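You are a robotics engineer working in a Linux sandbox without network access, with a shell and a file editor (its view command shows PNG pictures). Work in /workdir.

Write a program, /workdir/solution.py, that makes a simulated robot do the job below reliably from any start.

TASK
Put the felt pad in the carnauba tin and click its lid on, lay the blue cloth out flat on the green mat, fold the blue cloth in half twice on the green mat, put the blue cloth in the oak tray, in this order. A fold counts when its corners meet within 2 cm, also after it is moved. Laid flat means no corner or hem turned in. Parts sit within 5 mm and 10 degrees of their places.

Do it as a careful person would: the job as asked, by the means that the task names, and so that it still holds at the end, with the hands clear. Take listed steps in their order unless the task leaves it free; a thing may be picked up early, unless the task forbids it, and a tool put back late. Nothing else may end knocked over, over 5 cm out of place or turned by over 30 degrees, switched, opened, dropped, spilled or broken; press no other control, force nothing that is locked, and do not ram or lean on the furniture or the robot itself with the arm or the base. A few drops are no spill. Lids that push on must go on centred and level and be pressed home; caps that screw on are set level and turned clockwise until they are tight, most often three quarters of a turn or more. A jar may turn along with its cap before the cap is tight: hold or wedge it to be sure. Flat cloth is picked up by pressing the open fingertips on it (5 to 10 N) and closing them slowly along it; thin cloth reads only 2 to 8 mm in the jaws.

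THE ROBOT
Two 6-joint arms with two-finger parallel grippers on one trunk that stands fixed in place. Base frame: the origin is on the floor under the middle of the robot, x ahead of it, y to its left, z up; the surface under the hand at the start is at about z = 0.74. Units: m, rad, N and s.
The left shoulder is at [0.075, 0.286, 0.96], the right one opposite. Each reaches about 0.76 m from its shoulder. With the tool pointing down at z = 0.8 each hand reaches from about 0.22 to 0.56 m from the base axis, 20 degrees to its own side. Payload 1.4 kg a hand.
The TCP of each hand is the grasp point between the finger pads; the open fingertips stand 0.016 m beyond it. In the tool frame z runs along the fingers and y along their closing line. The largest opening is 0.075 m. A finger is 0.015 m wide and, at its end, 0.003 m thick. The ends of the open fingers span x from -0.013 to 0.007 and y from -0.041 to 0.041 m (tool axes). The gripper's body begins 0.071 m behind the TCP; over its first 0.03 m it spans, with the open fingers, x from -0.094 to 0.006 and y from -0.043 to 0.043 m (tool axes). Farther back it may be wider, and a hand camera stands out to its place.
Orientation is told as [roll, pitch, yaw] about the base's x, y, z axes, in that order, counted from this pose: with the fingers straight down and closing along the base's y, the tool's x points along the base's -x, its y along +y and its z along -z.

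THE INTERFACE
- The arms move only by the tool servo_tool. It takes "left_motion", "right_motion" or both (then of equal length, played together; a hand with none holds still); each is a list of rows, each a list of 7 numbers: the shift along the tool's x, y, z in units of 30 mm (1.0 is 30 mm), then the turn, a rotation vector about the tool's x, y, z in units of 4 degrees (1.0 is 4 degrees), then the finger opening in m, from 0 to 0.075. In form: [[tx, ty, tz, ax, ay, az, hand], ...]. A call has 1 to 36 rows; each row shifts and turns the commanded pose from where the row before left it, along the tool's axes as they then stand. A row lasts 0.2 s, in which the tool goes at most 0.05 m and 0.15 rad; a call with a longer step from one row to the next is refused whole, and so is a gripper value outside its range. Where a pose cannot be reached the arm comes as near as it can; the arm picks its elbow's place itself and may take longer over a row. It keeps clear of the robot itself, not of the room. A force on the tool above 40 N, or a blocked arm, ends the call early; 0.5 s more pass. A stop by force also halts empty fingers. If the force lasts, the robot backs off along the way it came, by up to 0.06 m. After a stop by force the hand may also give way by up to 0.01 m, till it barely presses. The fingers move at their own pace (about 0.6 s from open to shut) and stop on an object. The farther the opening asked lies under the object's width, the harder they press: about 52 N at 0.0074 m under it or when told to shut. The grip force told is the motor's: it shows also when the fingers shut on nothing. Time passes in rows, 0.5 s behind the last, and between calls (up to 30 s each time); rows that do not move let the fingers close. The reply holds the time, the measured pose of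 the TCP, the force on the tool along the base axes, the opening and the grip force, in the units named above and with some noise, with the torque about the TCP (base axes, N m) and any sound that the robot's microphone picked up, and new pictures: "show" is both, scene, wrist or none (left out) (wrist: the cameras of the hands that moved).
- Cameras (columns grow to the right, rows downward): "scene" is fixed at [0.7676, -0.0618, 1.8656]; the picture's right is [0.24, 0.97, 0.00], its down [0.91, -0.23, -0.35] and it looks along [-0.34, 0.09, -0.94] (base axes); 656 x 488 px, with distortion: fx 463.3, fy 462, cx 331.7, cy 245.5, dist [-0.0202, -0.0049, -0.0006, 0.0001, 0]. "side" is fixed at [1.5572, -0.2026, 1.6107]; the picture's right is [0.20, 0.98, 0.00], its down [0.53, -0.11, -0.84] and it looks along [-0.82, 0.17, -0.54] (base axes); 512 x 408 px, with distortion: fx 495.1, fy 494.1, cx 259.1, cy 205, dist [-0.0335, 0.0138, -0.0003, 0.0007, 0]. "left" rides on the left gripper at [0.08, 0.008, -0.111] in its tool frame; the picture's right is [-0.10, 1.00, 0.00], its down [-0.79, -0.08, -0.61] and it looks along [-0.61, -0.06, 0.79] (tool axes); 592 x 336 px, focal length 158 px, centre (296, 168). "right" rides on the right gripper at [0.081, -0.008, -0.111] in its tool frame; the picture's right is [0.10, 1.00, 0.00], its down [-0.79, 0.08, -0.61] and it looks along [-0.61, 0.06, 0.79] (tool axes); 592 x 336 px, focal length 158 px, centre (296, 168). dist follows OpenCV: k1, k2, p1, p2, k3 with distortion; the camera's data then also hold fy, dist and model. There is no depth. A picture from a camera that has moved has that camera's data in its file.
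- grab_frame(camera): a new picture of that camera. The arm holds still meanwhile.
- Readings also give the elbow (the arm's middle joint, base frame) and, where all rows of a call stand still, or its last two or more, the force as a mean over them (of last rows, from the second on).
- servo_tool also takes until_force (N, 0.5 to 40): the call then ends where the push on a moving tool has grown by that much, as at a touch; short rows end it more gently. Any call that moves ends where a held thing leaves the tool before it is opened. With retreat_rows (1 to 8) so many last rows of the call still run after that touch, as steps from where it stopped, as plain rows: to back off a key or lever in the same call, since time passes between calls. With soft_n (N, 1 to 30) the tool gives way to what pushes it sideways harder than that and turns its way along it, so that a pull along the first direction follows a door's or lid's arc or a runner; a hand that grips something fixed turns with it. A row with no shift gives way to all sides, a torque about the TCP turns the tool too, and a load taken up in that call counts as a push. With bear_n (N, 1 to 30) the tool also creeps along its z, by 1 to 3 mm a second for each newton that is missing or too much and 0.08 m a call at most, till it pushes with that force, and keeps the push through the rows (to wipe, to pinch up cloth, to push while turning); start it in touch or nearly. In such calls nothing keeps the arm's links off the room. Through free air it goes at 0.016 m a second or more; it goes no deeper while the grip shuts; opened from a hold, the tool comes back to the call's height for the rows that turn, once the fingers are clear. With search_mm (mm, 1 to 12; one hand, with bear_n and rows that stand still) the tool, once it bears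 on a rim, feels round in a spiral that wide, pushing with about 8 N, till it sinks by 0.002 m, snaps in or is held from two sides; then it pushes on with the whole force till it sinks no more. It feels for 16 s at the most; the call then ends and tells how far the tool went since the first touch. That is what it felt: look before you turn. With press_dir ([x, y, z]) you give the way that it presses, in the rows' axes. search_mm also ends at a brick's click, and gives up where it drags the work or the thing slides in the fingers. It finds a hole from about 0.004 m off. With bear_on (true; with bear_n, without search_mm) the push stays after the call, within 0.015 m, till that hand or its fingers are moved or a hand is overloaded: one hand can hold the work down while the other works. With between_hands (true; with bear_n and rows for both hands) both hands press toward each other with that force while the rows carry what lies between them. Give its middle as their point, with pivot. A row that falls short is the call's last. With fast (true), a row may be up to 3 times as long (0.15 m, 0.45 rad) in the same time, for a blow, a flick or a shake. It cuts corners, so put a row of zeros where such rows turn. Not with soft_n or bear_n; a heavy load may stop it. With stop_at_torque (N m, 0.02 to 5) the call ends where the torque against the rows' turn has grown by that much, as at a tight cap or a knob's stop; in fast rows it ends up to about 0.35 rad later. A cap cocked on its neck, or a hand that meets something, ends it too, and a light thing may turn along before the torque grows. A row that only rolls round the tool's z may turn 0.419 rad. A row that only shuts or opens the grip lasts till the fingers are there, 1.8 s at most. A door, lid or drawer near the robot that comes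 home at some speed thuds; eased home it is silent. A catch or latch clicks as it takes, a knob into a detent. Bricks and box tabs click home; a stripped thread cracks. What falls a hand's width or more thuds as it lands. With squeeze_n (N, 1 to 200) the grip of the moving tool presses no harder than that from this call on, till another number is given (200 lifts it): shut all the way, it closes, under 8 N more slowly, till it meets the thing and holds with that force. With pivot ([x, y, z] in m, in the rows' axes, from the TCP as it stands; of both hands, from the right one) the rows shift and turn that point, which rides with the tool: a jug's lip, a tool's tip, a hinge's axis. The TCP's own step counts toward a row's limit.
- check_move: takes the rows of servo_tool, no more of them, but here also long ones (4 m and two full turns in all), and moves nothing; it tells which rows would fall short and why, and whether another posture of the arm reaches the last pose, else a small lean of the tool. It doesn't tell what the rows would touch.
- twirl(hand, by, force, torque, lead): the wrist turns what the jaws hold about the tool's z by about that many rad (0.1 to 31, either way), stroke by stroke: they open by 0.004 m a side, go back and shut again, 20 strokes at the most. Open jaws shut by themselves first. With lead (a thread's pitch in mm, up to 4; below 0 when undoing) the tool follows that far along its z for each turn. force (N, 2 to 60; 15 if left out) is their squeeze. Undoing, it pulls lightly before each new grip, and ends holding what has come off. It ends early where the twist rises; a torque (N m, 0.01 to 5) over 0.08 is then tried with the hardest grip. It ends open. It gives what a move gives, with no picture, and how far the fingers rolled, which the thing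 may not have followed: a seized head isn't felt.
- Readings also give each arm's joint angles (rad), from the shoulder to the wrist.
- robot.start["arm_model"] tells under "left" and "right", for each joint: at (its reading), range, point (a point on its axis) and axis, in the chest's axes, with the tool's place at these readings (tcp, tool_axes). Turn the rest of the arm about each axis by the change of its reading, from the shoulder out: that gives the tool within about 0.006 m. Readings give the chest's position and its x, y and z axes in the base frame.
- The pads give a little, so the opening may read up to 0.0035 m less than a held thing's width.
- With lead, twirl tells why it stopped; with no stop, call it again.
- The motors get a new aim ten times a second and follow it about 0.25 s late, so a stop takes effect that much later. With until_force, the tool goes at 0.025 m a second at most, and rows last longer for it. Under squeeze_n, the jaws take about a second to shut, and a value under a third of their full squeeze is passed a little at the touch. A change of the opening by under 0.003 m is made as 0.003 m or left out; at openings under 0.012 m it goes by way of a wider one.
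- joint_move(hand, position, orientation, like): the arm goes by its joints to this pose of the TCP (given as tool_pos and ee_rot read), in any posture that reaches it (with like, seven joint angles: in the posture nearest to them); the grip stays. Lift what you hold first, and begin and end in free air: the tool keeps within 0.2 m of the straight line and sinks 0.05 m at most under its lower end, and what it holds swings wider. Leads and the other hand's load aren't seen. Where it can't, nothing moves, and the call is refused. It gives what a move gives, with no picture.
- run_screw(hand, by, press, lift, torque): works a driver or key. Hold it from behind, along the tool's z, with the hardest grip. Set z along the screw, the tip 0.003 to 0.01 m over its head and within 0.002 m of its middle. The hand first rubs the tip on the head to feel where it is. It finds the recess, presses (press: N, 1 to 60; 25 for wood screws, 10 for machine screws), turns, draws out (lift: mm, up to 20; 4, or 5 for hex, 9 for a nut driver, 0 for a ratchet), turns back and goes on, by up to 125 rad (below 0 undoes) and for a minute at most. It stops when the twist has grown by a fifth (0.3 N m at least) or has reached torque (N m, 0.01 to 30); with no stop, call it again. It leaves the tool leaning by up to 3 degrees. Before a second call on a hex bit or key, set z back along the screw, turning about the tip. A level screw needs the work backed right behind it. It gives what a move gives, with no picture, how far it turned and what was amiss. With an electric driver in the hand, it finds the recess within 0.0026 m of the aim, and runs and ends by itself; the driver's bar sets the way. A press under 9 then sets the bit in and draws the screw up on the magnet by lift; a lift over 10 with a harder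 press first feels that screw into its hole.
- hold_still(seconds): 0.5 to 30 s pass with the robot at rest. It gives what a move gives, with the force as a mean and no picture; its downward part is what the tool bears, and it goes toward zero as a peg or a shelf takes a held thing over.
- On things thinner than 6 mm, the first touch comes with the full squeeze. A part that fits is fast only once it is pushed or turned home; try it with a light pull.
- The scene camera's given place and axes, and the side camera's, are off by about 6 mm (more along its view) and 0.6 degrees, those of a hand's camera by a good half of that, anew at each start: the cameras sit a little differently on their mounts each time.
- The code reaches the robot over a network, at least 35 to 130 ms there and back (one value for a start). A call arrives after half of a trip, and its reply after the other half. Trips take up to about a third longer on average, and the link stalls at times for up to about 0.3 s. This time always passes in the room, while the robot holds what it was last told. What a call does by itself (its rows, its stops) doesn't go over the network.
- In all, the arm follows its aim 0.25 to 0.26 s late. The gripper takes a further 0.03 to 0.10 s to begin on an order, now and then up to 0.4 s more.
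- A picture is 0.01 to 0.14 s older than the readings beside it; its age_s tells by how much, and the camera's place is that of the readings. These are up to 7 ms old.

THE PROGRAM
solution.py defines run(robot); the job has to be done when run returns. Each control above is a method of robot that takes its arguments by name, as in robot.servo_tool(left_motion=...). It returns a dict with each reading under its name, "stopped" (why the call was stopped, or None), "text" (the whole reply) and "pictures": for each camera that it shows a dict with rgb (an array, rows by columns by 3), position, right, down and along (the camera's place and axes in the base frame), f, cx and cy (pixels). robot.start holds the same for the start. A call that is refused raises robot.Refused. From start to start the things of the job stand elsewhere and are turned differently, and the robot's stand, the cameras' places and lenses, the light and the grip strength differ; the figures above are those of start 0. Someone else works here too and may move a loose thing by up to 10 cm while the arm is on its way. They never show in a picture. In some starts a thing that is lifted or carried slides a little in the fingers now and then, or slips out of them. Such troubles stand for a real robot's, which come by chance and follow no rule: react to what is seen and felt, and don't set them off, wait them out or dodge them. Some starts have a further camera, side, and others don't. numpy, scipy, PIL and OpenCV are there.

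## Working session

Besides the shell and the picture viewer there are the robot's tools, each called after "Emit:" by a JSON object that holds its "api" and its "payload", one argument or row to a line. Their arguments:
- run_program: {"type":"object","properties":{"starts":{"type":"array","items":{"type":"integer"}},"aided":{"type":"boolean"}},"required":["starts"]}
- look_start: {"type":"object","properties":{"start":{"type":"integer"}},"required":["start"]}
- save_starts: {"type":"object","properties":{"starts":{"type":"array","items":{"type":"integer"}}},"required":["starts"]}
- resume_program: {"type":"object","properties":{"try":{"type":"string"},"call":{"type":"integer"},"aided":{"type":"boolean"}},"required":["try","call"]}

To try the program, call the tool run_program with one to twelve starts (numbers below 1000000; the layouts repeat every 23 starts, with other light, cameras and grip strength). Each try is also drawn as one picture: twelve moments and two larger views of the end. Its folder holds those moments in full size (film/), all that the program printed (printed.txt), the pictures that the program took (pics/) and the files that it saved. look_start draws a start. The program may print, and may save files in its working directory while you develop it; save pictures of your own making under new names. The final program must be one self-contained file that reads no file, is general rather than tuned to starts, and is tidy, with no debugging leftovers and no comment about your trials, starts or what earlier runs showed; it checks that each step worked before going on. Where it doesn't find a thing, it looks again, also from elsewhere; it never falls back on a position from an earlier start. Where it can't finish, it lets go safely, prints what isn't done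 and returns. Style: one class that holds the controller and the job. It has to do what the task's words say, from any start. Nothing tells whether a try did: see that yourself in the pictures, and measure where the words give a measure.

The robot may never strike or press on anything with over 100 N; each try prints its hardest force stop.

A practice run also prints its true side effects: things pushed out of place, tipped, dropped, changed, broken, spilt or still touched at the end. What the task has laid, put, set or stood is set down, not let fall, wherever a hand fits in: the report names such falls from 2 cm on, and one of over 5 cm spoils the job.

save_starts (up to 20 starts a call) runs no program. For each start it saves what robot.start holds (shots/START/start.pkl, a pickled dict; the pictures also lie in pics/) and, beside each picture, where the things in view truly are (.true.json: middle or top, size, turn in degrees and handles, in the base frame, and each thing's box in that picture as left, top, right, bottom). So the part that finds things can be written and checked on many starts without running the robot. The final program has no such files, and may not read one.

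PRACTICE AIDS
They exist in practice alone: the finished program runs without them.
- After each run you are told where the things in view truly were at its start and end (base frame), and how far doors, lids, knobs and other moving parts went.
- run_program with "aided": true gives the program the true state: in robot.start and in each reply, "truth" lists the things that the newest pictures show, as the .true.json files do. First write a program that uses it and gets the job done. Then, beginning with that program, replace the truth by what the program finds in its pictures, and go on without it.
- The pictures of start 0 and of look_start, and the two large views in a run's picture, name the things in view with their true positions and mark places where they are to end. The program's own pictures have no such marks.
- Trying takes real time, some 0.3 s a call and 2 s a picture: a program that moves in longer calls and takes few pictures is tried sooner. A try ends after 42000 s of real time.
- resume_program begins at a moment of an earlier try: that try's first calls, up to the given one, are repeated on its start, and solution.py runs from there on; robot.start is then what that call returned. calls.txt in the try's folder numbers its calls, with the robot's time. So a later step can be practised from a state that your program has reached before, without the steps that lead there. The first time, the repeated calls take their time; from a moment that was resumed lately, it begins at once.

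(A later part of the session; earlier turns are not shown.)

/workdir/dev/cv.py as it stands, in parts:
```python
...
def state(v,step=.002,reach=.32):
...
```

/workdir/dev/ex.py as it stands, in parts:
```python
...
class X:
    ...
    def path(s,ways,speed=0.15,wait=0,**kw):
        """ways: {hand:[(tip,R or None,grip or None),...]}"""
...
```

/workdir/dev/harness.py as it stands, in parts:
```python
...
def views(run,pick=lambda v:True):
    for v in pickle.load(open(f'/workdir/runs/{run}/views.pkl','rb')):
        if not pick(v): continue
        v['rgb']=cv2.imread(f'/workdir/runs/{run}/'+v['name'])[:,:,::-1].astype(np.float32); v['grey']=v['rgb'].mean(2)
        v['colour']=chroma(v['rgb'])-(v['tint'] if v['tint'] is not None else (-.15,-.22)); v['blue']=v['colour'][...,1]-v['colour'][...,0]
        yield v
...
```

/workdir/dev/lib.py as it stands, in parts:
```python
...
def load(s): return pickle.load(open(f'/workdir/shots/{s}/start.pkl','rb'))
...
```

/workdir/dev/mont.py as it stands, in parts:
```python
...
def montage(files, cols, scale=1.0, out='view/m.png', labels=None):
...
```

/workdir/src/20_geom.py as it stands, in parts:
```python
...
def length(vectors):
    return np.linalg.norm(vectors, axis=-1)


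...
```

```bash
cd /workdir && cat src/42_cloth_vision.py src/50_ctrl.py
```

```text
# ---------------------------------------------------------------- the cloth in pictures

def blue_on(view, places, height=TABLE + 0.003):
    return sample(view["blue"], project(view, at_height(places, height))) > 0.28


def cloth_outline(view, mat):
    """Places 2 mm apart round the cloth, anticlockwise; None if it does not show."""
    places = grid(mat[:2] + [0.0, 0.05], 0.6, 0.002)
    blue = blue_on(view, places) & (into_frame(mat, places)[..., 0] > -MAT / 2 - 0.05)
    mask = largest_patch(morph(morph(blue, cv2.MORPH_OPEN, 1), cv2.MORPH_CLOSE, 5))
    if mask.sum() < 1000:
        return None
    line = ndimage.gaussian_filter1d(outlines(mask)[0], 1.5, axis=0, mode="wrap")
    line = places[0, 0] + 0.002 * line[:, ::-1]
    along = np.cumsum(length(line - np.roll(line, 1, axis=0)))
    steps = np.arange(0, along[-1], 0.002)
    return np.stack([np.interp(steps, along, part, period=along[-1]) for part in line.T], axis=-1)


def spread_of(outline):
    """The share of the cloth's area that its outline covers."""
    return cv2.contourArea(outline.astype(np.float32)) / CLOTH ** 2


def tips_of(outline):
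    """Where the outline juts out: index, place, inner angle and the way inward."""
    ahead = unit(np.roll(outline, -20, axis=0) - np.roll(outline, -4, axis=0))
    behind = unit(np.roll(outline, 20, axis=0) - np.roll(outline, 4, axis=0))
    angles = (bearing(behind) - bearing(ahead)) % (2 * np.pi)
    chords = length(np.roll(outline, -14, axis=0) - np.roll(outline, 14, axis=0))
    sharpest = (chords == ndimage.minimum_filter1d(chords, 21, mode="wrap")) & (angles < 2.6)
    return [Tip(index, outline[index], angles[index], heading(bearing(ahead[index]) + angles[index] / 2))
            for index in np.flatnonzero(sharpest)]


def four_corners(outline):
    """Corners of the four straight sides that fit the outline, and how far it strays from them."""
    box = cv2.boxPoints(cv2.minAreaRect(outline.astype(np.float32) * 1000)) / 1000
    corners = box[np.argsort(bearing(box - box.mean(axis=0)))].astype(float)
    for _ in range(3):
        gaps = abs(np.array([aside(first, second, outline) for first, second in sides_of(corners)]))
        lines = []
        for side in range(4):
            points = outline[gaps.argmin(axis=0) == side].astype(np.float32) * 1000
            if len(points) < 10:
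                return corners, CLOTH
            dx, dy, x, y = cv2.fitLine(points, cv2.DIST_L1, 0, 0.01, 0.01).ravel()
            lines.append([dy, -dx, (dx * y - dy * x) / 1000])
        crossings = np.cross(np.roll(lines, 1, axis=0), lines)
        if abs(crossings[:, 2]).min() < 0.5:
            return corners, CLOTH
        corners = (crossings[:, :2] / crossings[:, 2:]).astype(float)
    return corners, max(gaps.min(axis=0).max(), 0.7 * length(outline[:, None] - corners).min(axis=0).max())


def hem_places(left, right):
    """Where two hands pinch the hem between two tips, and the yaw at which they close along it."""
    along = unit(left.place - right.place)
    places = {hand: tip.place + 0.013 * tip.inward - SIDE[hand] * 0.008 * along
              for hand, tip in zip(SIDE, (left, right))}
    return places, wrapped(bearing(along) - np.pi / 2)


def abreast(middle, gap):
    return {hand: middle + np.array([0, side * gap / 2]) for hand, side in SIDE.items()}


# ---------------------------------------------------------------- controller and job

class Job:
    """Drives both arms and does the job. A step that cannot be finished raises RuntimeError."""

    def __init__(self, robot):
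        self.robot = robot
        self.note(robot.start)
        self.aim = dict(self.read)
        self.mount = {}
        self.opening = {hand: OPEN for hand in SIDE}
        self.errors = {hand: USUAL_ERRORS.copy() for hand in SIDE}
        self.scene_error = np.zeros(6)
        self.tint = {}
        self.gripper = {}
        self.mat = None
        self.tray = None

    # ------------------------------------------------------------ moving

    def note(self, reply):
        self.reading, self.read = reply, {}
        for hand in SIDE:
            axes = Rotation.from_euler("xyz", reply[hand + "_ee_rot"]).as_matrix() @ FINGERS_DOWN
            self.read[hand] = pose_of(reply[hand + "_tool_pos"] + TIP_BEYOND_TCP * axes[:, 2], axes)

    def corrected(self, hand, read):
        return true_pose(hand, arm_joints(hand, read), self.errors[hand])

    def as_read(self, hand, pose):
        """What the arm reads when the hand is truly at this pose."""
        read = pose
        for _ in range(3):
            joints = arm_joints(hand, read)
            read = arm_pose(hand, joints) @ np.linalg.inv(true_pose(hand, joints, self.errors[hand])) @ pose
        return read

    def pose(self, hand):
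        return self.corrected(hand, self.read[hand])

    def aimed(self, hand):
        return self.corrected(hand, self.aim[hand])

    def tip(self, hand):
        return self.pose(hand)[:3, 3]

    def width(self, hand):
        return self.reading[hand + "_gripper_width"]

    def can_reach(self, hand, pose):
        return reaches(hand, self.as_read(hand, pose))

    def reaching(self, hand, point, lean=0.1, yaw=None):
        """A pose at the point that leans by as much more as it takes to get there."""
        yaw = outward(hand, point) if yaw is None else yaw
        for angle in np.arange(lean, 2.0, 0.04):
            pose = leaning(point, yaw, angle)
            if self.can_reach(hand, pose):
                return pose
        return leaning(point, yaw, max(lean, 1.0))

    def play(self, tracks, **options):
        """Sends each hand's list of (pose as read, opening); tells why it stopped early, or None."""
        for first in range(0, len(next(iter(tracks.values()))), MOST_ROWS):
            motions, lines = {}, {}
            for hand, track in tracks.items():
                part = track[first:first + MOST_ROWS]
                lines[hand] = [self.aim[hand]] + [pose for pose, _ in part]
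                motions[hand + "_motion"] = [row_between(before, pose, opening)
                                             for before, (pose, opening) in zip(lines[hand], part)]
            self.note(self.robot.servo_tool(**motions, **options))
            stopped = self.reading["stopped"]
            for hand, line in lines.items():
                self.opening[hand] = motions[hand + "_motion"][-1][6]
                self.aim[hand] = self.aim_after_stop(hand, line) if stopped else line[-1]
            if stopped:
                return stopped
        return None

    def aim_after_stop(self, hand, line):
        """A stop leaves the commanded pose on the rows' line, as far along as the hand got."""
        here = self.read[hand][:3, 3]
        nearest = []
        for first, second in zip(line, line[1:]):
            step = second[:3, 3] - first[:3, 3]
            part = (here - first[:3, 3]) @ step / (step @ step + 1e-12)
            nearest.append(blend(first, second, np.clip(part, 0, 1)))
        return min(nearest, key=lambda pose: length(pose[:3, 3] - here))

    def move(self, ways, speed=0.22, opening=None, rows=1, rest=0, calm=False, **options):
        """Moves hands together, each straight through its list of poses (None: stay).

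        The fingers go to the opening over the first stretch; a stretch has at least so many rows.
        """
        tracks = {hand: [] for hand in ways}
        now = {hand: (self.aim[hand], self.opening[hand]) for hand in ways}
        for stretch in zip(*ways.values()):
            goals = {hand: now[hand][0] if pose is None else self.as_read(hand, pose)
                     for hand, pose in zip(ways, stretch)}
            count = int(np.ceil(max(
                max(length(goal[:3, 3] - now[hand][0][:3, 3]) / (speed * ROW_TIME),
                    length(turn_between(now[hand][0], goal)) / 0.14, rows)
                for hand, goal in goals.items())))
            for hand, goal in goals.items():
                pose, gap = now[hand]
                change = 0 if opening is None else opening - gap
                tracks[hand] += [(blend(pose, goal, row / count), gap + change * row / count)
                                 for row in range(1, count + 1)]
                now[hand] = tracks[hand][-1]
        if calm:
            tracks = {hand: calmed([(self.aim[hand], self.opening[hand])] + track) for hand, track in tracks.items()}
        return self.play({hand: track + track[-1:] * rest for hand, track in tracks.items()}, **options)

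    def go(self, hand, *poses, **options):
        return self.move({hand: poses}, **options)

    def settle(self, goals, within=0.0015, tries=3):
        """Works off what friction leaves between free hands and goals near them."""
        for _ in range(tries):
            misses = {hand: goal[:3, 3] - self.tip(hand) for hand, goal in goals.items()}
            misses = {hand: miss for hand, miss in misses.items() if within < length(miss) < 0.03}
            if not misses:
                return
            self.play({hand: [(shifted(self.aim[hand], 0.85 * miss), self.opening[hand])] * 2
                       for hand, miss in misses.items()})

    def travel(self, goals, height=TABLE + 0.11, **options):
        """Takes hands to their goals, crossing the bench at no less than this height."""
        ways = {}
        for hand, goal in goals.items():
            start = self.aimed(hand)
            joints = np.linspace(arm_joints(hand, start), arm_joints(hand, goal), 4)
            way = [start] + [arm_pose(hand, between) for between in joints[1:-1]] + [goal]
            ways[hand] = [shifted(pose, UP * max(0, height - pose[2, 3])) for pose in way] + [goal]
        return self.move(ways, **options)

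    def park(self, *hands):
        """Opens the hands and swings them out to the sides, clear of the scene camera's view."""
        goals = {hand: self.reaching(hand, [0.18, 0.55 * SIDE[hand], 0.98]) for hand in hands or SIDE}
        goals = {hand: goal for hand, goal in goals.items() if length(goal[:3, 3] - self.tip(hand)) > 0.03}
        if goals:
            self.travel(goals, opening=OPEN)

    # ------------------------------------------------------------ looking

    def look(self, camera):
        picture = self.robot.grab_frame(camera=camera)["pictures"][camera]
        rgb = np.asarray(picture["rgb"], np.float32)
        dist = picture.get("dist")
        view = {"rgb": rgb, "grey": rgb.mean(axis=2), "pose": camera_pose(picture),
                "focal": np.array([picture["f"], picture.get("fy") or picture["f"]]),
                "centre": np.array([picture["cx"], picture["cy"]]),
                "dist": np.zeros(5) if dist is None else np.array(dist, float),
                "blind": self.gripper.get(camera, np.zeros(rgb.shape[:2], bool))}
        if camera in SIDE:
            mount = self.mount.setdefault(camera, np.linalg.inv(self.read[camera]) @ view["pose"])
            self.read[camera] = view["pose"] @ np.linalg.inv(mount)  # a hand may creep on after a call
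            view["joints"] = arm_joints(camera, self.read[camera])
            view["pose"] = self.pose(camera) @ mount @ nudge(self.errors[camera][16:])
        else:
            view["pose"] = view["pose"] @ nudge(self.scene_error)
        if self.tint.get(camera) is None:
            self.tint[camera] = mat_tint(view, self.mat)
        tint = self.tint[camera]
        view["colour"] = chroma(rgb) - ((-0.15, -0.22) if tint is None else tint)
        view["blue"] = view["colour"][..., 1] - view["colour"][..., 0]
        return view

    def calibrate(self):
        """Finds the mat, then fits the scene camera and both arms to its edges."""
        for hand in SIDE:
            self.look(hand)
        self.park()
        for _ in range(3):
            self.tint.clear()
            view = self.look("scene")
            self.mat = find_mat(view)
            if self.mat is not None:
                break
        else:
            raise RuntimeError("the green mat was not found")
        self.fit_scene_camera(view)
        views = {hand: [] for hand in SIDE}
        for ahead, aside, height, twist, lean in ((-0.08, 0.32, 0.15, -0.7, 0.0), (0.1, 0.22, 0.16, -0.3, 0.3),
                                                  (0.0, 0.15, 0.2, 0.8, 0.2), (-0.1, 0.15, 0.16, 0.2, -0.1),
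                                                  (-0.1, 0.2, 0.13, -0.1, 0.6)):
            goals = {}
            for hand, side in SIDE.items():
                point = at_height(from_frame(self.mat, [ahead, aside * side]), TABLE + height)
                goals[hand] = self.reaching(hand, point, lean, outward(hand, point) + twist * side)
            self.travel(goals, rest=1)
            for hand in SIDE:
                views[hand].append(self.look(hand))
        for hand in SIDE:
            self.fit_arm(hand, views[hand])

    def fit_scene_camera(self, view):
        rays = sight_lines(view, mat_edge(view))
        spread = np.array([0.006, 0.006, 0.012, 0.01, 0.01, 0.01])

        def misfit(error):
            pixels = off_mat_edge(view["pose"] @ nudge(error * spread), rays, self.mat) * view["focal"][0]
            return np.r_[2 * pixels, error]

        self.scene_error = spread * least_squares(misfit, np.zeros(6), loss="soft_l1").x

    def fit_arm(self, hand, views):
        mount = self.mount[hand]
        self.gripper[hand], tips = gripper_shape(views, project({**views[0], "pose": mount}, OPEN_TIPS))
        sightings = [(view["joints"], sight_lines(view, mat_edge(view))) for view in views]

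        def misfit(scaled, tolerance):
            errors = USUAL_ERRORS + ERROR_SPREAD * scaled
            camera = mount @ nudge(errors[16:])
            pixels = views[0]["focal"][0] * np.concatenate(
                [off_mat_edge(true_pose(hand, joints, errors) @ camera, rays, self.mat)
                 for joints, rays in sightings])
            off_tips = project({**views[0], "pose": camera}, OPEN_TIPS) - tips
            return np.r_[scaled, 3 * off_tips.ravel(), 0.6 * tolerance * np.arctan(pixels / tolerance)]

        scaled = np.zeros(len(USUAL_ERRORS))
        for tolerance in (15, 4, 1.5):
            fit = least_squares(misfit, scaled, args=(tolerance,), ftol=1e-3, max_nfev=15)
            scaled = fit.x
        self.errors[hand] = USUAL_ERRORS + ERROR_SPREAD * scaled
        return np.median(abs(fit.fun[len(scaled):])) / 0.6
```

```bash
cd /workdir && cat src/70_cloth.py src/90_tail.py solution.py dev/harness.py; ls dev
```

```text
    # ------------------------------------------------------------ handling cloth

    def see_cloth(self):
        self.park()
        return cloth_outline(self.look("scene"), self.mat)

    def over(self, places, height, yaw=None):
        return {hand: self.reaching(hand, at_height(place, TABLE + height), yaw=yaw) for hand, place in places.items()}

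    def sweep(self, *stations, **options):
        """Takes hands through stations, each of which gives every hand's pose."""
        return self.move({hand: [station[hand] for station in stations] for hand in stations[0]}, **options)

    def pinch(self, places, yaw=None):
        """Pinches the cloth up at each hand's place; tells whether all hands hold it."""
        self.travel(self.over(places, 0.015, yaw), opening=PINCH, height=TABLE + 0.08)
        self.settle(self.over(places, 0.012, yaw), within=0.003, tries=2)
        down = self.over(places, -0.002, yaw)
        self.sweep(down, {hand: pushing(hand, pose, -5 * UP) for hand, pose in down.items()}, rows=2)
        self.sweep(dict.fromkeys(places), opening=0.0, rows=2, squeeze_n=200)
        self.sweep(down, self.over(places, 0.02, yaw), rows=2)
        return self.holding(*places)

    def holding(self, *hands):
        return all(self.width(hand) > 0.0008 for hand in hands)

    def let_go(self, *hands):
        self.sweep(dict.fromkeys(hands), opening=PINCH)
        self.sweep({hand: shifted(self.aimed(hand), 0.05 * UP) for hand in hands}, speed=0.12)

    def carry(self, way, yaw=None, speed=0.2):
        """Takes hands smoothly along a way of (places, height), leaning as each point needs it."""
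        hands = list(way[0][0])
        points = np.array([[self.aimed(hand)[:3, 3] for hand in hands]]
                          + [[at_height(places[hand], TABLE + height) for hand in hands] for places, height in way])
        along = np.r_[0, np.cumsum(length(np.diff(points, axis=0)).max(axis=1) + 1e-6)]
        first_yaws = [bearing(self.aim[hand][:3, 1]) - np.pi / 2 for hand in hands]
        stations = []
        for gone in np.linspace(0, along[-1], int(along[-1] / (0.95 * speed * ROW_TIME)) + 2)[1:]:
            stations.append({})
            for hand, point, first in zip(hands, interp1d(along, points, axis=0)(gone), first_yaws):
                change = wrapped((outward(hand, point) if yaw is None else yaw) - first)
                stations[-1][hand] = self.reaching(hand, point, yaw=first + change * min(1, gone / along[1]))
        self.sweep(*stations, speed=speed, calm=True)
        return self.holding(*hands)

    def stretch(self, middle, height, gap):
        """Draws the hands apart until the cloth between them is taut; tells how far apart that is."""
        for wider in np.arange(gap + 0.03, 1.5 * CLOTH, 0.03):
            self.sweep(self.over(abreast(middle, wider), height, 0.0), rows=2)
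            gap = self.tip("left")[1] - self.tip("right")[1]
            if wider - gap > 0.014 or not self.holding(*SIDE):
                break
        return gap

    def hang_out(self, tip):
        """Lifts the cloth by one tip and draws it out on the bench, so that its farthest corner trails."""
        x, y = self.spot[0] - 0.02, max(self.spot[1] - 0.12, -0.15)
        if self.pinch({"left": tip.place + 0.018 * tip.inward}):
            self.carry([({"left": [x, max(y, tip.place[1] - 0.2)]}, 0.45), ({"left": [x, y]}, 0.45)])
            self.carry([({"left": [x, y + 0.1]}, 0.39), ({"left": [x, y + 0.5]}, 0.01)])
        self.let_go("left")

    def lay_out(self, outline, left, right):
        """Lifts the cloth by two tips, stretches it and lays it down trailing from the hands."""
        places, yaw = hem_places(left, right)
        trail = np.sign(aside(left.place, right.place, outline).mean())
        end = self.spot - [trail * (CLOTH / 2 - 0.01), 0]
        start = end + [trail * 0.37, 0]
        start[0] = max(start[0], 0.25)
        gap = length(places["left"] - places["right"]) - PINCH
        if self.pinch(places, yaw):
            self.carry([(abreast(self.spot, gap), 0.33), (abreast(start, gap), 0.33)], 0.0)
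            gap = self.stretch(start, 0.33, gap) - 0.005
            self.snap("curtain", "side")
            self.carry([(abreast(start, gap), 0.31), (abreast(end + [trail * 0.29, 0], gap), 0.26),
                        (abreast(end + [trail * 0.03, 0], gap), 0.015), (abreast(end, gap), 0.004)], 0.0, 0.16)
            self.snap("laid", "side", "left")
        self.let_go(*SIDE)

    def best_pair(self, outline, released):
        """The two tips most like neighbouring corners that the hands can take, left one first."""
        def flaws(left, right):
            bulge = aside(left.place, right.place, outline)
            return (abs(length(left.place - right.place) - CLOTH) + min(bulge.max(), -bulge.min())
                    + sum(0.04 * abs(tip.angle - np.pi / 2)
                          + 0.03 * any(length(tip.place - place) < 0.06 for place in released)
                          for tip in (left, right)))

        for left, right in sorted(permutations(tips_of(outline), 2), key=lambda pair: flaws(*pair)):
            places, yaw = hem_places(left, right)
            if abs(yaw) < 1.0 and all(self.can_reach(*item) for item in self.over(places, 0, yaw).items()):
                return left, right
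        return None

    def fold(self, picks, drops, yaw):
        if self.pinch(picks, yaw):
            hands = list(picks)
            self.snap("pinched", "side", hands[0])
            way = [({hand: picks[hand] + part * (drops[hand] - picks[hand]) for hand in picks}, height)
                   for part, height in ((0.15, 0.07), (0.35, 0.105), (0.55, 0.11), (0.8, 0.075), (1.0, 0.015))]
            self.carry(way, yaw, 0.12)
            self.settle(self.over(drops, 0.01, yaw), within=0.003, tries=2)
            self.snap("folded", "side", hands[0])
        self.let_go(*picks)


def run(robot):
    Job(robot).run()
import sys; sys.path.insert(0,'/workdir/dev')
from harness import *
def show(j,tag):
    o=j.see_cloth(); j.snap(tag,'side'); tips=tips_of(o); c,st=four_corners(o)
    print(tag,'spread %.2f stray %.3f'%(spread_of(o),st),c.round(3).tolist(),[(t.place.round(3).tolist(),int(np.degrees(t.angle))) for t in tips]); return o,tips,c,st
def exp(j):
    j.calibrate(); j.spot=np.clip([.42,0],j.mat[:2]-.045,j.mat[:2]+.045); print('spot',j.spot)
    o,tips,c,st=show(j,'heap'); t=max(tips,key=lambda t:length(t.place-o.mean(0)))
    j.hang_out(t); rel=[]
    for k in range(5):
        o,tips,c,st=show(j,'state')
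        if spread_of(o)>.92 and st<.01: break
        if k==4: return 'not flat'
        j.lay_out(o,*j.best_pair(o,rel)); rel=[j.tip(h)[:2] for h in SIDE]
    inset=lambda i,a,b: c[i]+np.array([[1,1],[-1,1],[-1,-1],[1,-1]][i])*[a,b]
    j.fold({'left':inset(2,.009,.017),'right':inset(1,.009,.017)},{'left':inset(3,.005,.027),'right':inset(0,.005,.027)},0.)
    o,tips,c,st=show(j,'fold1')
    j.fold({'left':(c[2]+c[3])/2-[0,.012]},{'left':(c[0]+c[1])/2+[0,.005]},-np.pi/2)
    show(j,'fold2'); return 'lays %d'%k
def run(robot): drive(robot,exp)
import sys, os, time, pickle, copy, traceback, shutil, re
sys.path[:0]=['/workdir','/workdir/dev']
import job
from job import *
np.set_printoptions(precision=3,suppress=True,linewidth=220)
class Spy:
    def __init__(s,robot): s.r=robot; s.start=robot.start; s.Refused=robot.Refused; s.n=0; s.truth={}; s.take(robot.start); s.job=None; s.states={}; s.t=robot.start.get('time_s',0)
    def take(s,r):
        for t in r.get('truth') or []: s.truth[t['name']+(' floor' if t['name']=='oak tray' and 'top' in t else '')]=t
    def __getattr__(s,name):
        def f(**kw):
            if s.job: s.states[s.n]={k:(v if k=='gripper' else copy.deepcopy(v)) for k,v in s.job.__dict__.items() if k not in('robot','views')}
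            t=time.time(); r=getattr(s.r,name)(**kw); s.n+=1; s.take(r)
            if name in('servo_tool','joint_move'):
                j=s.job; j.note(r); who=[f.name for f in traceback.extract_stack()[:-1] if f.name not in('play','move','go','travel')][-1]
                extra=[l for l in r['text'].split('\n') if not re.match(r'(left|right)[_ ]|time_s|chest|stopped in',l)]
                print(f"#{s.n} t{r['time_s']:.0f}+{r['time_s']-s.t:.1f} {who}",*[f"{h[0]}{j.tip(h)} F{np.round(r[h+'_wrist_force']).astype(int)} w{r[h+'_gripper_width']*1000:.1f} g{r[h+'_grasp_force']:.0f}" for h in SIDE if h+'_motion' in kw or kw.get('hand')==h],(r['stopped'] or '')[:75],*extra)
                s.t=r['time_s']
            return r
        return f
class Dev(Job):
    def __init__(s,robot,state=None):
        spy=Spy(robot); s.views=[]
        if state is None: super().__init__(spy)
        else: s.__dict__.update(state); s.robot=spy
        spy.job=s
    def look(s,camera,tag=None):
        v=super().look(camera); tag=tag or traceback.extract_stack()[-2].name
        name=f'v/{s.robot.n:03d}_{camera}_{tag}.png'; os.makedirs('v',exist_ok=True); cv2.imwrite(name,v['rgb'][:,:,::-1].astype(np.uint8))
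        s.views.append(dict({k:x for k,x in v.items() if k not in('rgb','grey','colour','blue')},name=name,n=s.robot.n,camera=camera,tag=tag,tint=s.tint[camera],truth=copy.deepcopy(s.robot.truth),mat=s.mat,tray=s.tray,hands={h:s.pose(h) for h in SIDE},widths={h:s.width(h) for h in SIDE}))
        return v
    def snap(s,tag,*cams):
        for c in cams:
            try: s.look(c,tag)
            except s.robot.Refused: pass
        if 'blue cloth' in s.robot.truth: print('   ',tag,s.corners().round(3).tolist(),s.robot.truth['blue cloth'].get('lies_open'),s.robot.truth['blue cloth']['top_z'])
    def w(s,p): return to_world(s.mat,s.robot.truth,p)
    def corners(s): return s.w(s.robot.truth['blue cloth']['own_corners'])
    def true(s,name): return s.w(s.robot.truth[name]['centre'])
    def fit_arm(s,hand,views):
        t=time.process_time(); r=super().fit_arm(hand,views); print('fit',hand,'px',r,'cpu %.1f'%(time.process_time()-t),((s.errors[hand]-USUAL_ERRORS)/ERROR_SPREAD).round(1)); return r
def to_world(mat,truth,p):
    p=np.array(p,float); m=truth['green mat']['top']; p[...,:2]=from_frame(mat,p[...,:2]-m[:2]); return p
def start_no(): return int(re.search(r'start(\d+)',os.getcwd()).group(1))
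def drive(robot,fn,resume=None,cls=Dev):
    out=sys.stdout; sys.stdout=open('log.txt','w',buffering=1); shutil.copy('/workdir/job.py','job_used.py'); t=time.time()
    j=cls(robot,pickle.load(open(f'/workdir/runs/{resume[0]}/states.pkl','rb'))[resume[1]] if resume else None); msg=None
    if resume: j.robot.n=resume[1]
    try: msg=fn(j)
    except Exception as e: traceback.print_exc(file=sys.stdout); msg='EXC '+repr(e)
    finally:
        j.robot.states[j.robot.n]={k:v for k,v in j.__dict__.items() if k not in('robot','views')}
        pickle.dump(j.views,open('views.pkl','wb')); pickle.dump(j.robot.states,open('states.pkl','wb')); print('RESULT',msg); sys.stdout=out
    print(msg or '','real %.0f cpu %.0f'%(time.time()-t,time.process_time()))
def views(run,pick=lambda v:True):
    for v in pickle.load(open(f'/workdir/runs/{run}/views.pkl','rb')):
        if not pick(v): continue
        v['rgb']=cv2.imread(f'/workdir/runs/{run}/'+v['name'])[:,:,::-1].astype(np.float32); v['grey']=v['rgb'].mean(2)
        v['colour']=chroma(v['rgb'])-(v['tint'] if v['tint'] is not None else (-.15,-.22)); v['blue']=v['colour'][...,1]-v['colour'][...,0]
        yield v
def top(v,middle,reach,step=0.001,z=TABLE):
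    return np.nan_to_num(sample(v['rgb'],project(v,at_height(grid(middle,reach,step),z))))[:,:,::-1].astype(np.uint8).copy()
__pycache__
a.py
cal.pkl
cal.py
cal2.py
cal3.py
cal4.py
cal5.py
col.py
cv.py
ex.py
fr.py
harness.py
kin.py
kp.py
kp2.py
lay.py
lib.py
mont.py
ov.py
probe.pkl
st.py
sv.py
tips.py
```

```bash
cd /workdir && cat dev/cv.py dev/sv.py dev/mont.py dev/lib.py; cat runs/008_start0/solution.py 2>/dev/null || ls runs; cat runs/014_start3/log.txt | cut -c1-200 | head -70
```

```text
# montage of cloth states: python3 dev/cv.py scale run...
import sys; sys.path.insert(0,'/workdir/dev')
from harness import *
from mont import montage
def state(v,step=.002,reach=.32):
    o=cloth_outline(v,v['mat']); mid=v['mat'][:2] if o is None else (o.min(0)+o.max(0))/2
    im=top(v,mid,reach,step); px=lambda p:tuple(((np.asarray(p)[:2]-mid+reach)/step)[::-1].round().astype(int).tolist())
    if o is not None:
        for t in tips_of(o): cv2.line(im,px(t.place),px(t.place-.015*t.inward),(0,0,0),1)
        cv2.putText(im,'%.2f'%spread_of(o),(3,im.shape[0]-5),0,.45,(0,0,255))
    if 'blue cloth' in v['truth']:
        for k,c in enumerate(to_world(v['mat'],v['truth'],v['truth']['blue cloth']['own_corners'])): cv2.circle(im,px(c),3,[(0,0,255),(0,255,255),(255,0,255),(0,128,255)][k],-1)
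    return im
if __name__=='__main__':
    rows=[[(state(v,float(sys.argv[1]),.25),r.split('start')[1]+':'+str(v['n'])) for v in views(r,lambda v:v['tag']=='see_cloth' and v['camera']=='scene')] for r in sys.argv[2:]]
    n=min(max(map(len,rows)),9); flat=[x for r in rows for x in r+[(np.zeros((9,9,3),np.uint8),'')]*(-len(r)%n)]
    montage([x[0] for x in flat],n,1,labels=[x[1] for x in flat])
# side-camera crops: python3 dev/sv.py tags cols run...
import sys; sys.path.insert(0,'/workdir/dev')
from harness import *
from mont import montage
def crop(v,half=.24,size=240):
    t=v['truth']['blue cloth']; c=project(v,np.array(t['centre'])); d=length(np.array(t['centre'])-v['pose'][:3,3]); r=int(half/d*v['focal'][0])
    return cv2.resize(cv2.getRectSubPix(v['rgb'][:,:,::-1].astype(np.uint8).copy(),(2*r,2*r),tuple(map(float,c))),(size,size),interpolation=cv2.INTER_CUBIC)
if __name__=='__main__':
    L=[(crop(v),r.split('start')[1]+':'+str(v['n'])+v['tag']) for tag in sys.argv[1].split(',') for r in sys.argv[3:] for v in views(r,lambda v:v['tag']==tag and v['camera']=='side')]
    montage([x[0] for x in L],int(sys.argv[2]),1,labels=[x[1] for x in L])
import sys, cv2, numpy as np
def montage(files, cols, scale=1.0, out='view/m.png', labels=None):
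    ims=[cv2.imread(f) if isinstance(f,str) else f for f in files]
    ims=[cv2.resize(i,None,fx=scale,fy=scale,interpolation=cv2.INTER_AREA if scale<1 else cv2.INTER_CUBIC) for i in ims]
    h=max(i.shape[0] for i in ims); w=max(i.shape[1] for i in ims)
    rows=(len(ims)+cols-1)//cols
    M=np.zeros((rows*h,cols*w,3),np.uint8)
    for k,i in enumerate(ims):
        if labels: cv2.putText(i,str(labels[k]),(3,14),0,0.5,(0,0,255),1,cv2.LINE_AA)
        M[k//cols*h:k//cols*h+i.shape[0],k%cols*w:k%cols*w+i.shape[1]]=i
    cv2.imwrite(out,M)
if __name__=='__main__':
    montage(sys.argv[4:],int(sys.argv[2]),float(sys.argv[3]),sys.argv[1],labels=[f.split('/')[-1][:-4] for f in sys.argv[4:]])
import pickle, json, numpy as np, cv2, os, sys
sys.path.insert(0,'/workdir/dev'); sys.path.insert(0,'/workdir')
from mont import montage
def load(s): return pickle.load(open(f'/workdir/shots/{s}/start.pkl','rb'))
def truth(s):
    out={}
    for c in ('scene','side','left','right'):
        f=f'/workdir/shots/{s}/pics/000_{c}.true.json'
        if os.path.exists(f):
            for t in json.load(open(f))['things']:
                out[t['name']+(' floor' if t['name']=='oak tray' and 'top' in t else '')]=t
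    return out
def loadpic(png):
    d=json.load(open(png[:-4]+'.json')); d['rgb']=cv2.imread(png)[:,:,::-1].copy(); return d
def project(p,P):
    P=np.asarray(P,float); R=np.array([p['right'],p['down'],p['along']])
    c=(P-np.array(p['position']))@R.T
    x=c[...,0]/c[...,2]; y=c[...,1]/c[...,2]
    if p.get('dist') is not None:
        k1,k2,p1,p2,k3=p['dist']; r=x*x+y*y; g=1+k1*r+k2*r*r+k3*r**3
        x,y=x*g+2*p1*x*y+p2*(r+2*x*x), y*g+p1*(r+2*y*y)+2*p2*x*y
    return np.stack([p['cx']+p['f']*x,p['cy']+p.get('fy',p['f'])*y],-1)
def ortho(p,cx,cy,hx,hy,res=0.001,z=0.74):
    # rows: +x downward, cols: +y to the right
    xs=cx+np.arange(-hx,hx,res); ys=cy+np.arange(-hy,hy,res)
    X,Y=np.meshgrid(xs,ys,indexing='ij')
    uv=project(p,np.stack([X,Y,np.full_like(X,z)],-1)).astype(np.float32)
    return cv2.remap(np.asarray(p['rgb'])[:,:,::-1],uv[...,0],uv[...,1],cv2.INTER_CUBIC)
import sys; sys.path.insert(0,'/workdir/dev')
from harness import *
def exp(j):
    j.calibrate(); j.park(); j.look('scene','tray'); h='right'
    pad,tin,lid=[j.true(n) for n in('felt pad','carnauba wax tin','carnauba tin lid')]
    def common(a,b):
        for lean in np.arange(0.1,1,.03):
            if all(j.can_reach(h,leaning(at_height(p,z),outward(h,p),lean)) for p in(a,b) for z in(.75,.84)): return lean
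    def P(p,z): return leaning(at_height(p,z),outward(h,p),lean)
    T=lambda n:{k:v for k,v in j.robot.truth[n].items() if k in('centre','tilt','size','top_z')}
    lean=common(pad,tin); print('lean',lean)
    j.travel({h:P(pad,.84)}); j.look(h,'pad'); pad=j.true('felt pad')
    j.go(h,P(pad,.785),opening=.056); j.look(h,'pad'); pad=j.true('felt pad'); j.go(h,P(pad,.78)); j.settle({h:P(pad,.78)})
    j.go(h,P(pad,.759),speed=.08); j.settle({h:P(pad,.759)},.001); j.look(h,'padlow'); print(pad)
    j.go(h,None,opening=0,squeeze_n=15)
    j.go(h,P(pad,.84)); j.look(h,'held'); print(j.true('felt pad')-j.tip(h),T('felt pad'))
    j.go(h,P(tin,.84)); j.look(h,'tin'); tin=j.true('carnauba wax tin'); off=j.true('felt pad')-j.tip(h); print(off)
    j.go(h,P(tin-off,.81)); j.settle({h:P(tin-off,.81)},.001); j.look(h,'tinlow')
    j.go(h,P(tin-off,.792),until_force=5); j.look(h,'in'); print('in',j.true('felt pad')-tin)
    j.go(h,None,opening=j.width(h)+.012); j.go(h,P(tin-off,.84),speed=.1); j.go(h,None,opening=OPEN); j.look(h,'padin')
    print('pad',j.true('felt pad')-j.true('carnauba wax tin'),T('felt pad'),j.true('carnauba wax tin')-tin)
    lean=common(lid,tin); print('lean',lean)
    j.travel({h:P(lid,.84)}); j.look(h,'lid'); lid=j.true('carnauba tin lid')
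    j.go(h,P(lid,.80)); j.look(h,'lid'); lid=j.true('carnauba tin lid'); j.go(h,P(lid,.795)); j.settle({h:P(lid,.795)})
    j.go(h,P(lid,.761),speed=.08); j.settle({h:P(lid,.761)},.001); j.look(h,'lidlow')
    j.go(h,None,opening=0,squeeze_n=30)
    j.go(h,P(lid,.84)); j.look(h,'heldlid'); print(j.true('carnauba tin lid')-j.tip(h),T('carnauba tin lid'))
    j.go(h,P(tin,.84)); j.look(h,'tin2'); j.look('side','tin2'); tin=j.true('carnauba wax tin'); off=j.true('carnauba tin lid')-j.tip(h); print(off)
    j.go(h,P(tin-off,.803)); j.settle({h:P(tin-off,.803)},.001); j.look(h,'tin2low')
    j.go(h,P(tin-off,.77),until_force=6); j.look(h,'on'); print('on',j.true('carnauba tin lid')-tin,T('carnauba tin lid'))
    j.go(h,None,rows=10,bear_n=28,press_dir=(-j.pose(h)[2,:3]).tolist()); print(j.reading['text']); j.look(h,'pressed'); print('pressed',j.true('carnauba tin lid')-tin,T('carnauba tin lid'),[k for k in j.reading if not k.startswith(('left','right'))])
    j.go(h,None,opening=OPEN); j.go(h,P(tin-off,.84)); j.look(h,'closed'); print('aim off',j.aimed(h)[:3,3]-j.tip(h)); print('closed',j.true('carnauba tin lid')-tin,T('carnauba tin lid'))
    j.park(); j.look('scene','end')
def run(robot): drive(robot,exp)
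#3 t5+4.7 park l[0.18  0.551 0.982] F[1 2 1] w74.9 g0 r[ 0.18  -0.549  0.982] F[1 0 1] w74.9 g0 
#5 t10+5.1 calibrate l[0.336 0.147 0.89 ] F[-1  0  0] w74.9 g0 r[ 0.333 -0.494  0.89 ] F[ 0  0 -1] w74.9 g0 
#8 t12+2.6 calibrate l[0.515 0.046 0.901] F[-1  1 -1] w74.9 g0 r[ 0.513 -0.394  0.9  ] F[-1 -1 -1] w74.9 g0 
#11 t16+3.2 calibrate l[ 0.417 -0.023  0.937] F[ 1 -1  0] w74.9 g0 r[ 0.416 -0.325  0.937] F[ 1 -1  0] w74.9 g0 
#14 t18+2.8 calibrate l[ 0.318 -0.022  0.899] F[0 0 0] w74.9 g0 r[ 0.317 -0.324  0.899] F[2 0 0] w74.9 g0 
#17 t21+2.7 calibrate l[0.317 0.026 0.87 ] F[ 0 -1  1] w74.9 g0 r[ 0.316 -0.374  0.87 ] F[ 1  0 -1] w74.9 g0 
fit left px 0.1942010614210726 cpu 0.2 [ 0.3 -0.2 -0.5 -0.2  0.4  0.9  0.4 -0.1  0.   0.7 -0.1  0.5  0.5 -0.6  0.5 -0.6  1.9 -0.8 -1.1 -0.3  0.1  0.2]
fit right px 0.16131578806782046 cpu 0.2 [-0.5  0.4  0.6  0.1 -1.4  0.6 -0.1  0.2  0.1 -0.1  0.1  0.2  0.   0.  -0.7 -0.9 -0.1 -2.2 -1.   0.1  0.6 -0.6]
spot [ 0.42  -0.129]
#20 t26+4.8 park l[0.18  0.55  0.979] F[-1 -1 -1] w74.9 g0 r[ 0.182 -0.549  0.978] F[-1  1 -1] w74.9 g0 
    heap [[0.407, 0.183, 0.741], [0.366, 0.09, 0.746], [0.562, 0.108, 0.741], [0.504, 0.269, 0.741]] 0.27 0.799
heap spread 0.28 stray 0.035 [[0.419, 0.055], [0.568, 0.117], [0.492, 0.28], [0.35, 0.146]] [([0.379, 0.085], 72), ([0.466, 0.071], 126), ([0.491, 0.071], 129), ([0.559, 0.114], 115), ([0.562, 0.165],
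#23 t30+4.5 pinch l[0.496 0.248 0.76 ] F[0 0 0] w28.3 g0 
#24 t31+1.0 settle l[0.493 0.249 0.752] F[0 0 0] w28.3 g0 
#25 t33+1.4 sweep l[0.494 0.248 0.743] F[-1  0  7] w28.3 g0 
#26 t34+1.7 sweep l[0.494 0.249 0.744] F[0 0 8] w2.2 g55 
#27 t36+1.4 sweep l[0.49  0.249 0.754] F[-1  0 -1] w2.2 g55 
#28 t41+5.3 sweep l[ 0.399 -0.147  1.187] F[-1  2 -1] w2.2 g55 
#29 t46+5.2 sweep l[0.402 0.347 0.752] F[1 0 0] w1.9 g55 
#30 t47+1.0 sweep l[0.4   0.347 0.75 ] F[-1  0  0] w28.1 g0 
#31 t49+1.2 sweep l[0.399 0.348 0.795] F[ 0  0 -1] w28.1 g0 
#32 t52+3.0 park l[0.177 0.549 0.976] F[ 0 -1  0] w74.9 g0 
    state [[0.457, 0.127, 0.741], [0.276, -0.01, 0.741], [0.385, 0.205, 0.741], [0.407, 0.367, 0.741]] 0.41 0.77
state spread 0.46 stray 0.027 [[0.253, -0.045], [0.462, 0.099], [0.473, 0.236], [0.393, 0.388]] [([0.285, -0.019], 84), ([0.481, 0.113], 103), ([0.479, 0.24], 121), ([0.412, 0.358], 84)]
#35 t57+5.6 pinch l[0.465 0.113 0.756] F[-2  1  1] w27.8 g0 r[ 0.296 -0.002  0.757] F[0 0 0] w28.6 g0 
#36 t59+1.5 settle l[0.463 0.113 0.753] F[ 1 -1  1] w27.8 g0 r[ 0.295 -0.003  0.752] F[ 0 -1  1] w27.6 g4 
#37 t60+1.5 sweep l[0.463 0.112 0.744] F[-1  0  7] w27.8 g0 r[ 0.296 -0.002  0.742] F[-1  0  7] w28.3 g0 
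#38 t66+6.0 sweep l[0.462 0.112 0.744] F[-1  0  7] w4.8 g7 r[ 0.295 -0.002  0.742] F[ 0 -1  7] w1.2 g2 
#39 t68+1.9 sweep l[0.461 0.114 0.753] F[0 0 0] w2.6 g55 r[ 0.293 -0.004  0.757] F[ 0  0 -1] w0.0 g42 
#40 t69+1.0 sweep l[0.46  0.114 0.753] F[0 0 0] w27.6 g0 r[ 0.294 -0.004  0.758] F[0 0 0] w28.1 g0 
#41 t70+1.2 sweep l[0.461 0.113 0.804] F[-1  0 -1] w27.6 g0 r[ 0.294 -0.003  0.806] F[1 1 0] w28.1 g0 
#42 t75+4.4 park l[0.182 0.551 0.974] F[ 0 -1 -1] w74.9 g0 r[ 0.179 -0.55   0.979] F[ 0  1 -1] w74.9 g0 
    state [[0.458, 0.127, 0.742], [0.272, -0.005, 0.741], [0.386, 0.205, 0.741], [0.41, 0.365, 0.741]] 0.41 0.77
state spread 0.45 stray 0.022 [[0.262, -0.043], [0.445, 0.081], [0.476, 0.229], [0.395, 0.391]] [([0.282, -0.019], 69), ([0.473, 0.104], 120), ([0.479, 0.237], 125), ([0.415, 0.356], 82)]
#45 t81+6.4 pinch l[0.415 0.336 0.759] F[ 2  1 -1] w28.1 g0 r[0.459 0.118 0.759] F[0 0 1] w28.3 g0 
#46 t82+1.0 settle l[0.411 0.336 0.751] F[ 1  0 -1] w28.1 g0 r[0.458 0.115 0.751] F[-1 -1  0] w28.3 g0 
#47 t84+1.4 sweep l[0.412 0.336 0.744] F[ 0  1 10] w27.8 g0 r[0.458 0.117 0.743] F[-2 -2  6] w28.3 g1 
#48 t85+1.8 sweep l[0.413 0.332 0.745] F[ 0  0 10] w2.4 g55 r[0.459 0.122 0.743] F[1 2 6] w1.9 g55 
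#49 t87+1.4 sweep l[0.41  0.333 0.756] F[ 2  0 -1] w2.4 g55 r[0.459 0.121 0.754] F[-3 -2  0] w1.9 g56 
#50 t92+5.7 sweep l[ 0.25  -0.032  1.067] F[1 0 0] w2.4 g55 r[ 0.252 -0.227  1.07 ] F[ 0  0 -1] w1.9 g55 
#51 t93+1.0 sweep l[ 0.249 -0.023  1.068] F[ 0 -4  1] w2.4 g56 r[ 0.25  -0.237  1.07 ] F[1 3 2] w1.9 g55 
#52 t95+1.2 sweep l[ 0.249 -0.023  1.07 ] F[ 1 -6  2] w2.4 g54 r[ 0.252 -0.244  1.07 ] F[1 4 1] w1.9 g55 
    curtain [[0.273, -0.224, 1.045], [0.187, -0.26, 0.815], [0.213, -0.018, 0.794], [0.258, -0.015, 1.061]] 0.15 1.086
#54 t100+5.2 sweep l[ 0.562 -0.024  0.75 ] F[-2  2  0] w2.4 g55 r[ 0.561 -0.234  0.746] F[-5  0  1] w1.9 g55 
    laid [[0.579, -0.209, 0.741], [0.289, -0.319, 0.741], [0.264, 0.004, 0.741], [0.569, -0.015, 0.744]] 0.85 0.766
#57 t101+1.2 sweep l[ 0.561 -0.024  0.749] F[0 0 1] w28.3 g0 r[ 0.562 -0.234  0.745] F[ 0  0 -1] w27.8 g0 
#58 t102+1.2 sweep l[ 0.557 -0.02   0.784] F[-1  2 -1] w28.3 g0 r[ 0.559 -0.235  0.788] F[-2  0 -1] w27.8 g0 
#59 t108+5.4 park l[0.181 0.552 0.979] F[-1  0  1] w74.9 g0 r[ 0.181 -0.553  0.978] F[ 1 -1  1] w74.4 g0 
    state [[0.584, -0.216, 0.741], [0.289, -0.319, 0.741], [0.264, 0.004, 0.741], [0.572, 0.004, 0.741]] 0.88 0.765
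state spread 1.03 stray 0.012 [[0.291, -0.33], [0.585, -0.261], [0.581, 0.006], [0.263, 0.007]] [([0.291, -0.316], 92), ([0.593, -0.242], 100), ([0.572, -0.001], 93), ([0.266, -0.001], 86)]
#62 t113+5.4 pinch l[ 0.276 -0.018  0.755] F[1 0 0] w28.3 g0 r[ 0.303 -0.297  0.755] F[-1 -1  0] w27.6 g0 
#63 t114+1.0 settle l[ 0.277 -0.018  0.753] F[ 0 -1 -1] w28.3 g0 r[ 0.299 -0.298  0.752] F[0 0 0] w27.6 g0 
#64 t116+1.6 sweep l[ 0.276 -0.018  0.743] F[-1  1  7] w28.3 g0 r[ 0.3   -0.297  0.742] F[-1  0 11] w27.6 g0 
#65 t122+6.2 sweep l[ 0.277 -0.019  0.743] F[0 0 7] w0.0 g42 r[ 0.301 -0.295  0.742] F[-1  0 11] w6.5 g14 
#66 t124+1.9 sweep l[ 0.276 -0.018  0.758] F[ 0  0 -1] w0.0 g42 r[ 0.298 -0.295  0.757] F[1 0 0] w1.7 g55 
#67 t125+1.4 sweep l[ 0.277 -0.019  0.76 ] F[ 0  0 -1] w28.1 g0 r[ 0.298 -0.295  0.757] F[ 0 -1  0] w27.6 g0 
#68 t126+1.2 sweep l[ 0.276 -0.017  0.808] F[ 0 -2  0] w28.1 g0 r[ 0.297 -0.296  0.808] F[-1  0  0] w27.6 g0 
#69 t131+4.6 park l[0.18  0.551 0.975] F[ 0 -1  0] w74.9 g0 r[ 0.181 -0.549  0.978] F[ 0  0 -1] w74.9 g0 
    state [[0.584, -0.232, 0.741], [0.283, -0.329, 0.741], [0.259, -0.01, 0.741], [0.574, 0.004, 0.741]] 0.91 0.762
state spread 1.06 stray 0.011 [[0.283, -0.339], [0.587, -0.269], [0.58, 0.007], [0.259, -0.005]] [([0.289, -0.327], 89), ([0.585, -0.259], 103), ([0.569, 0.004], 90), ([0.261, -0.012], 91)]
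#72 t137+6.1 pinch l[ 0.561 -0.021  0.765] F[-2  0  0] w28.1 g0 r[ 0.575 -0.244  0.759] F[ 0 -1  1] w28.3 g0 
#73 t138+1.0 settle l[ 0.561 -0.017  0.754] F[ 2 -1  0] w28.1 g0 r[ 0.572 -0.244  0.751] F[1 0 0] w28.3 g0 
#74 t139+1.4 sweep l[ 0.562 -0.018  0.746] F[ 2 -2  6] w28.1 g0 r[ 0.572 -0.243  0.741] F[2 0 6] w28.3 g0 
#75 t146+6.2 sweep l[ 0.562 -0.021  0.746] F[0 0 6] w2.4 g8 r[ 0.576 -0.242  0.741] F[ 1 -1  4] w2.2 g55 
#76 t147+1.3 sweep l[ 0.56  -0.017  0.755] F[-3  2 -1] w2.2 g6 r[ 0.57  -0.242  0.752] F[3 1 0] w2.2 g55 
#77 t151+4.3 sweep l[ 0.249 -0.027  1.071] F[ 0 -1  1] w2.2 g7 r[ 0.252 -0.228  1.069] F[ 0  0 -2] w2.2 g55 
#78 t152+1.0 sweep l[ 0.249 -0.013  1.072] F[ 0 -1  1] w2.2 g6 r[ 0.251 -0.243  1.069] F[0 1 2] w2.2 g55 
#79 t153+1.0 sweep l[ 0.249 -0.009  1.073] F[ 0 -4  1] w2.2 g6 r[ 0.251 -0.25   1.069] F[0 3 1] w2.2 g55 
    curtain [[0.276, -0.243, 1.045], [0.218, -0.301, 0.795], [0.201, 0.016, 0.792], [0.254, -0.003, 1.04]] 0.18 1.085
#81 t158+5.0 sweep l[ 0.561 -0.014  0.75 ] F[-2  2  0] w1.9 g6 r[ 0.56  -0.244  0.746] F[-4 -1  0] w2.2 g55 
```

View /workdir/start0/pics/000_scene.png

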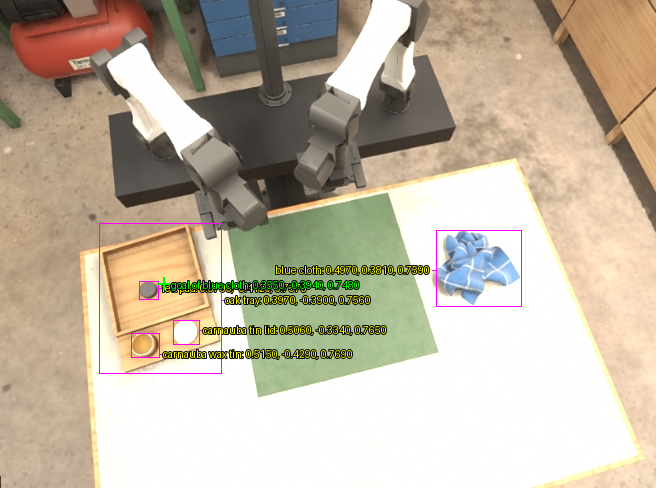

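```bash
cd /workdir && python3 - <<'E'
import sys; sys.path.insert(0,'dev')
from harness import *
from mont import montage
vs=list(views('014_start3'))
print(vs[-1]['truth']['blue cloth'])
print([ (v['n'],v['camera'],v['tag']) for v in vs][12:])
from cv import state
L=[state(v,.001,.2) for v in vs if v['tag']=='see_cloth'][3:6]
montage(L,3,1)
E
ls runs | tail -20; grep -h RESULT runs/014*/log.txt
```

```text
{'name': 'blue cloth', 'centre': [0.425, -0.146, 0.742], 'corners': [[0.264, -0.306, 0.741], [0.579, -0.258, 0.741], [0.579, 0.0, 0.741], [0.268, 0.02, 0.741]], 'top_z': 0.764, 'own_corners': [[0.568, -0.235, 0.741], [0.264, -0.306, 0.741], [0.268, 0.02, 0.741], [0.579, 0.0, 0.741]], 'lies_open': 0.92}
[(19, 'right', 'calibrate'), (21, 'scene', 'see_cloth'), (22, 'side', 'heap'), (33, 'scene', 'see_cloth'), (34, 'side', 'state'), (43, 'scene', 'see_cloth'), (44, 'side', 'state'), (53, 'side', 'curtain'), (55, 'side', 'laid'), (56, 'left', 'laid'), (60, 'scene', 'see_cloth'), (61, 'side', 'state'), (70, 'scene', 'see_cloth'), (71, 'side', 'state'), (80, 'side', 'curtain'), (82, 'side', 'laid'), (83, 'left', 'laid'), (87, 'scene', 'see_cloth'), (88, 'side', 'state')]
012_start0
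012_start23
012_start30
012_start46
012_start53
012_start7
013_start0
013_start1
013_start3
013_start6
013_start7
013_start8
014_start0
014_start1
014_start14
014_start3
014_start5
014_start6
014_start7
014_start8
RESULT EXC TypeError('Value after * must be an iterable, not NoneType')
RESULT not flat
RESULT not flat
RESULT not flat
RESULT not flat
RESULT EXC TypeError('Value after * must be an iterable, not NoneType')
RESULT not flat
RESULT not flat
```

View /workdir/view/m.png

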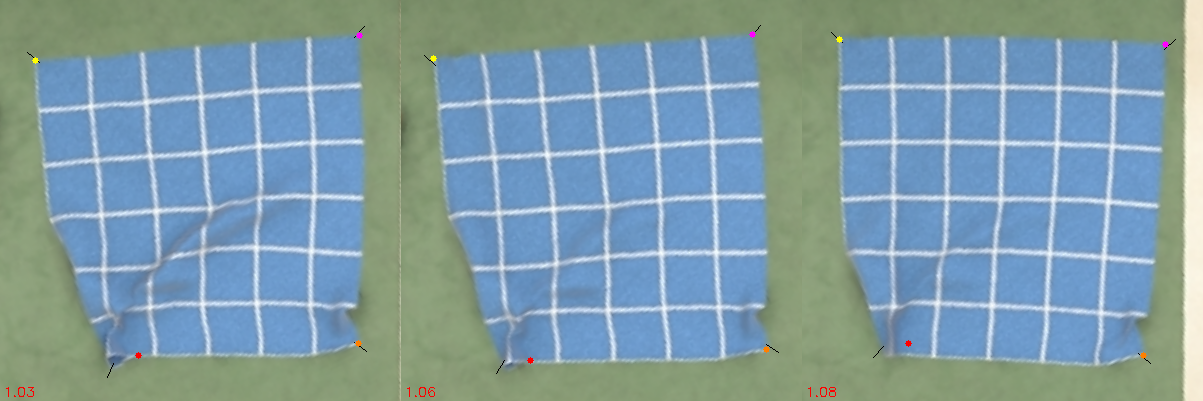

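```bash
cd /workdir && python3 - <<'E'
import sys,glob; sys.path.insert(0,'dev')
from harness import *
from mont import montage
L=[];lab=[]
for r in sorted(glob.glob('runs/01[34]*')):
    r=r[5:]; m=0
    for v in pickle.load(open(f'runs/{r}/views.pkl','rb')):
        if 'blue cloth' in v['truth']:
            c=np.array(v['truth']['blue cloth']['own_corners']); m=max(m,length(c-np.roll(c,1,0)).max())
    print(r,round(m,3))
    for v in views(r,lambda v:v['camera']=='left' and v['tag']=='laid'):
        L.append(v['rgb'][20:300,130:450,::-1].astype(np.uint8).copy()); lab.append(r+':'+str(v['n']))
montage(L[:8],4,1,labels=lab)
E
```

```text
013_start0 0.307
013_start1 0.316
013_start3 0.312
013_start6 0.318
013_start7 0.305
013_start8 0.325
014_start0 0.194
014_start1 0.319
014_start14 0.321
014_start3 0.326
014_start5 0.326
014_start6 0.193
014_start7 0.323
014_start8 0.189
```

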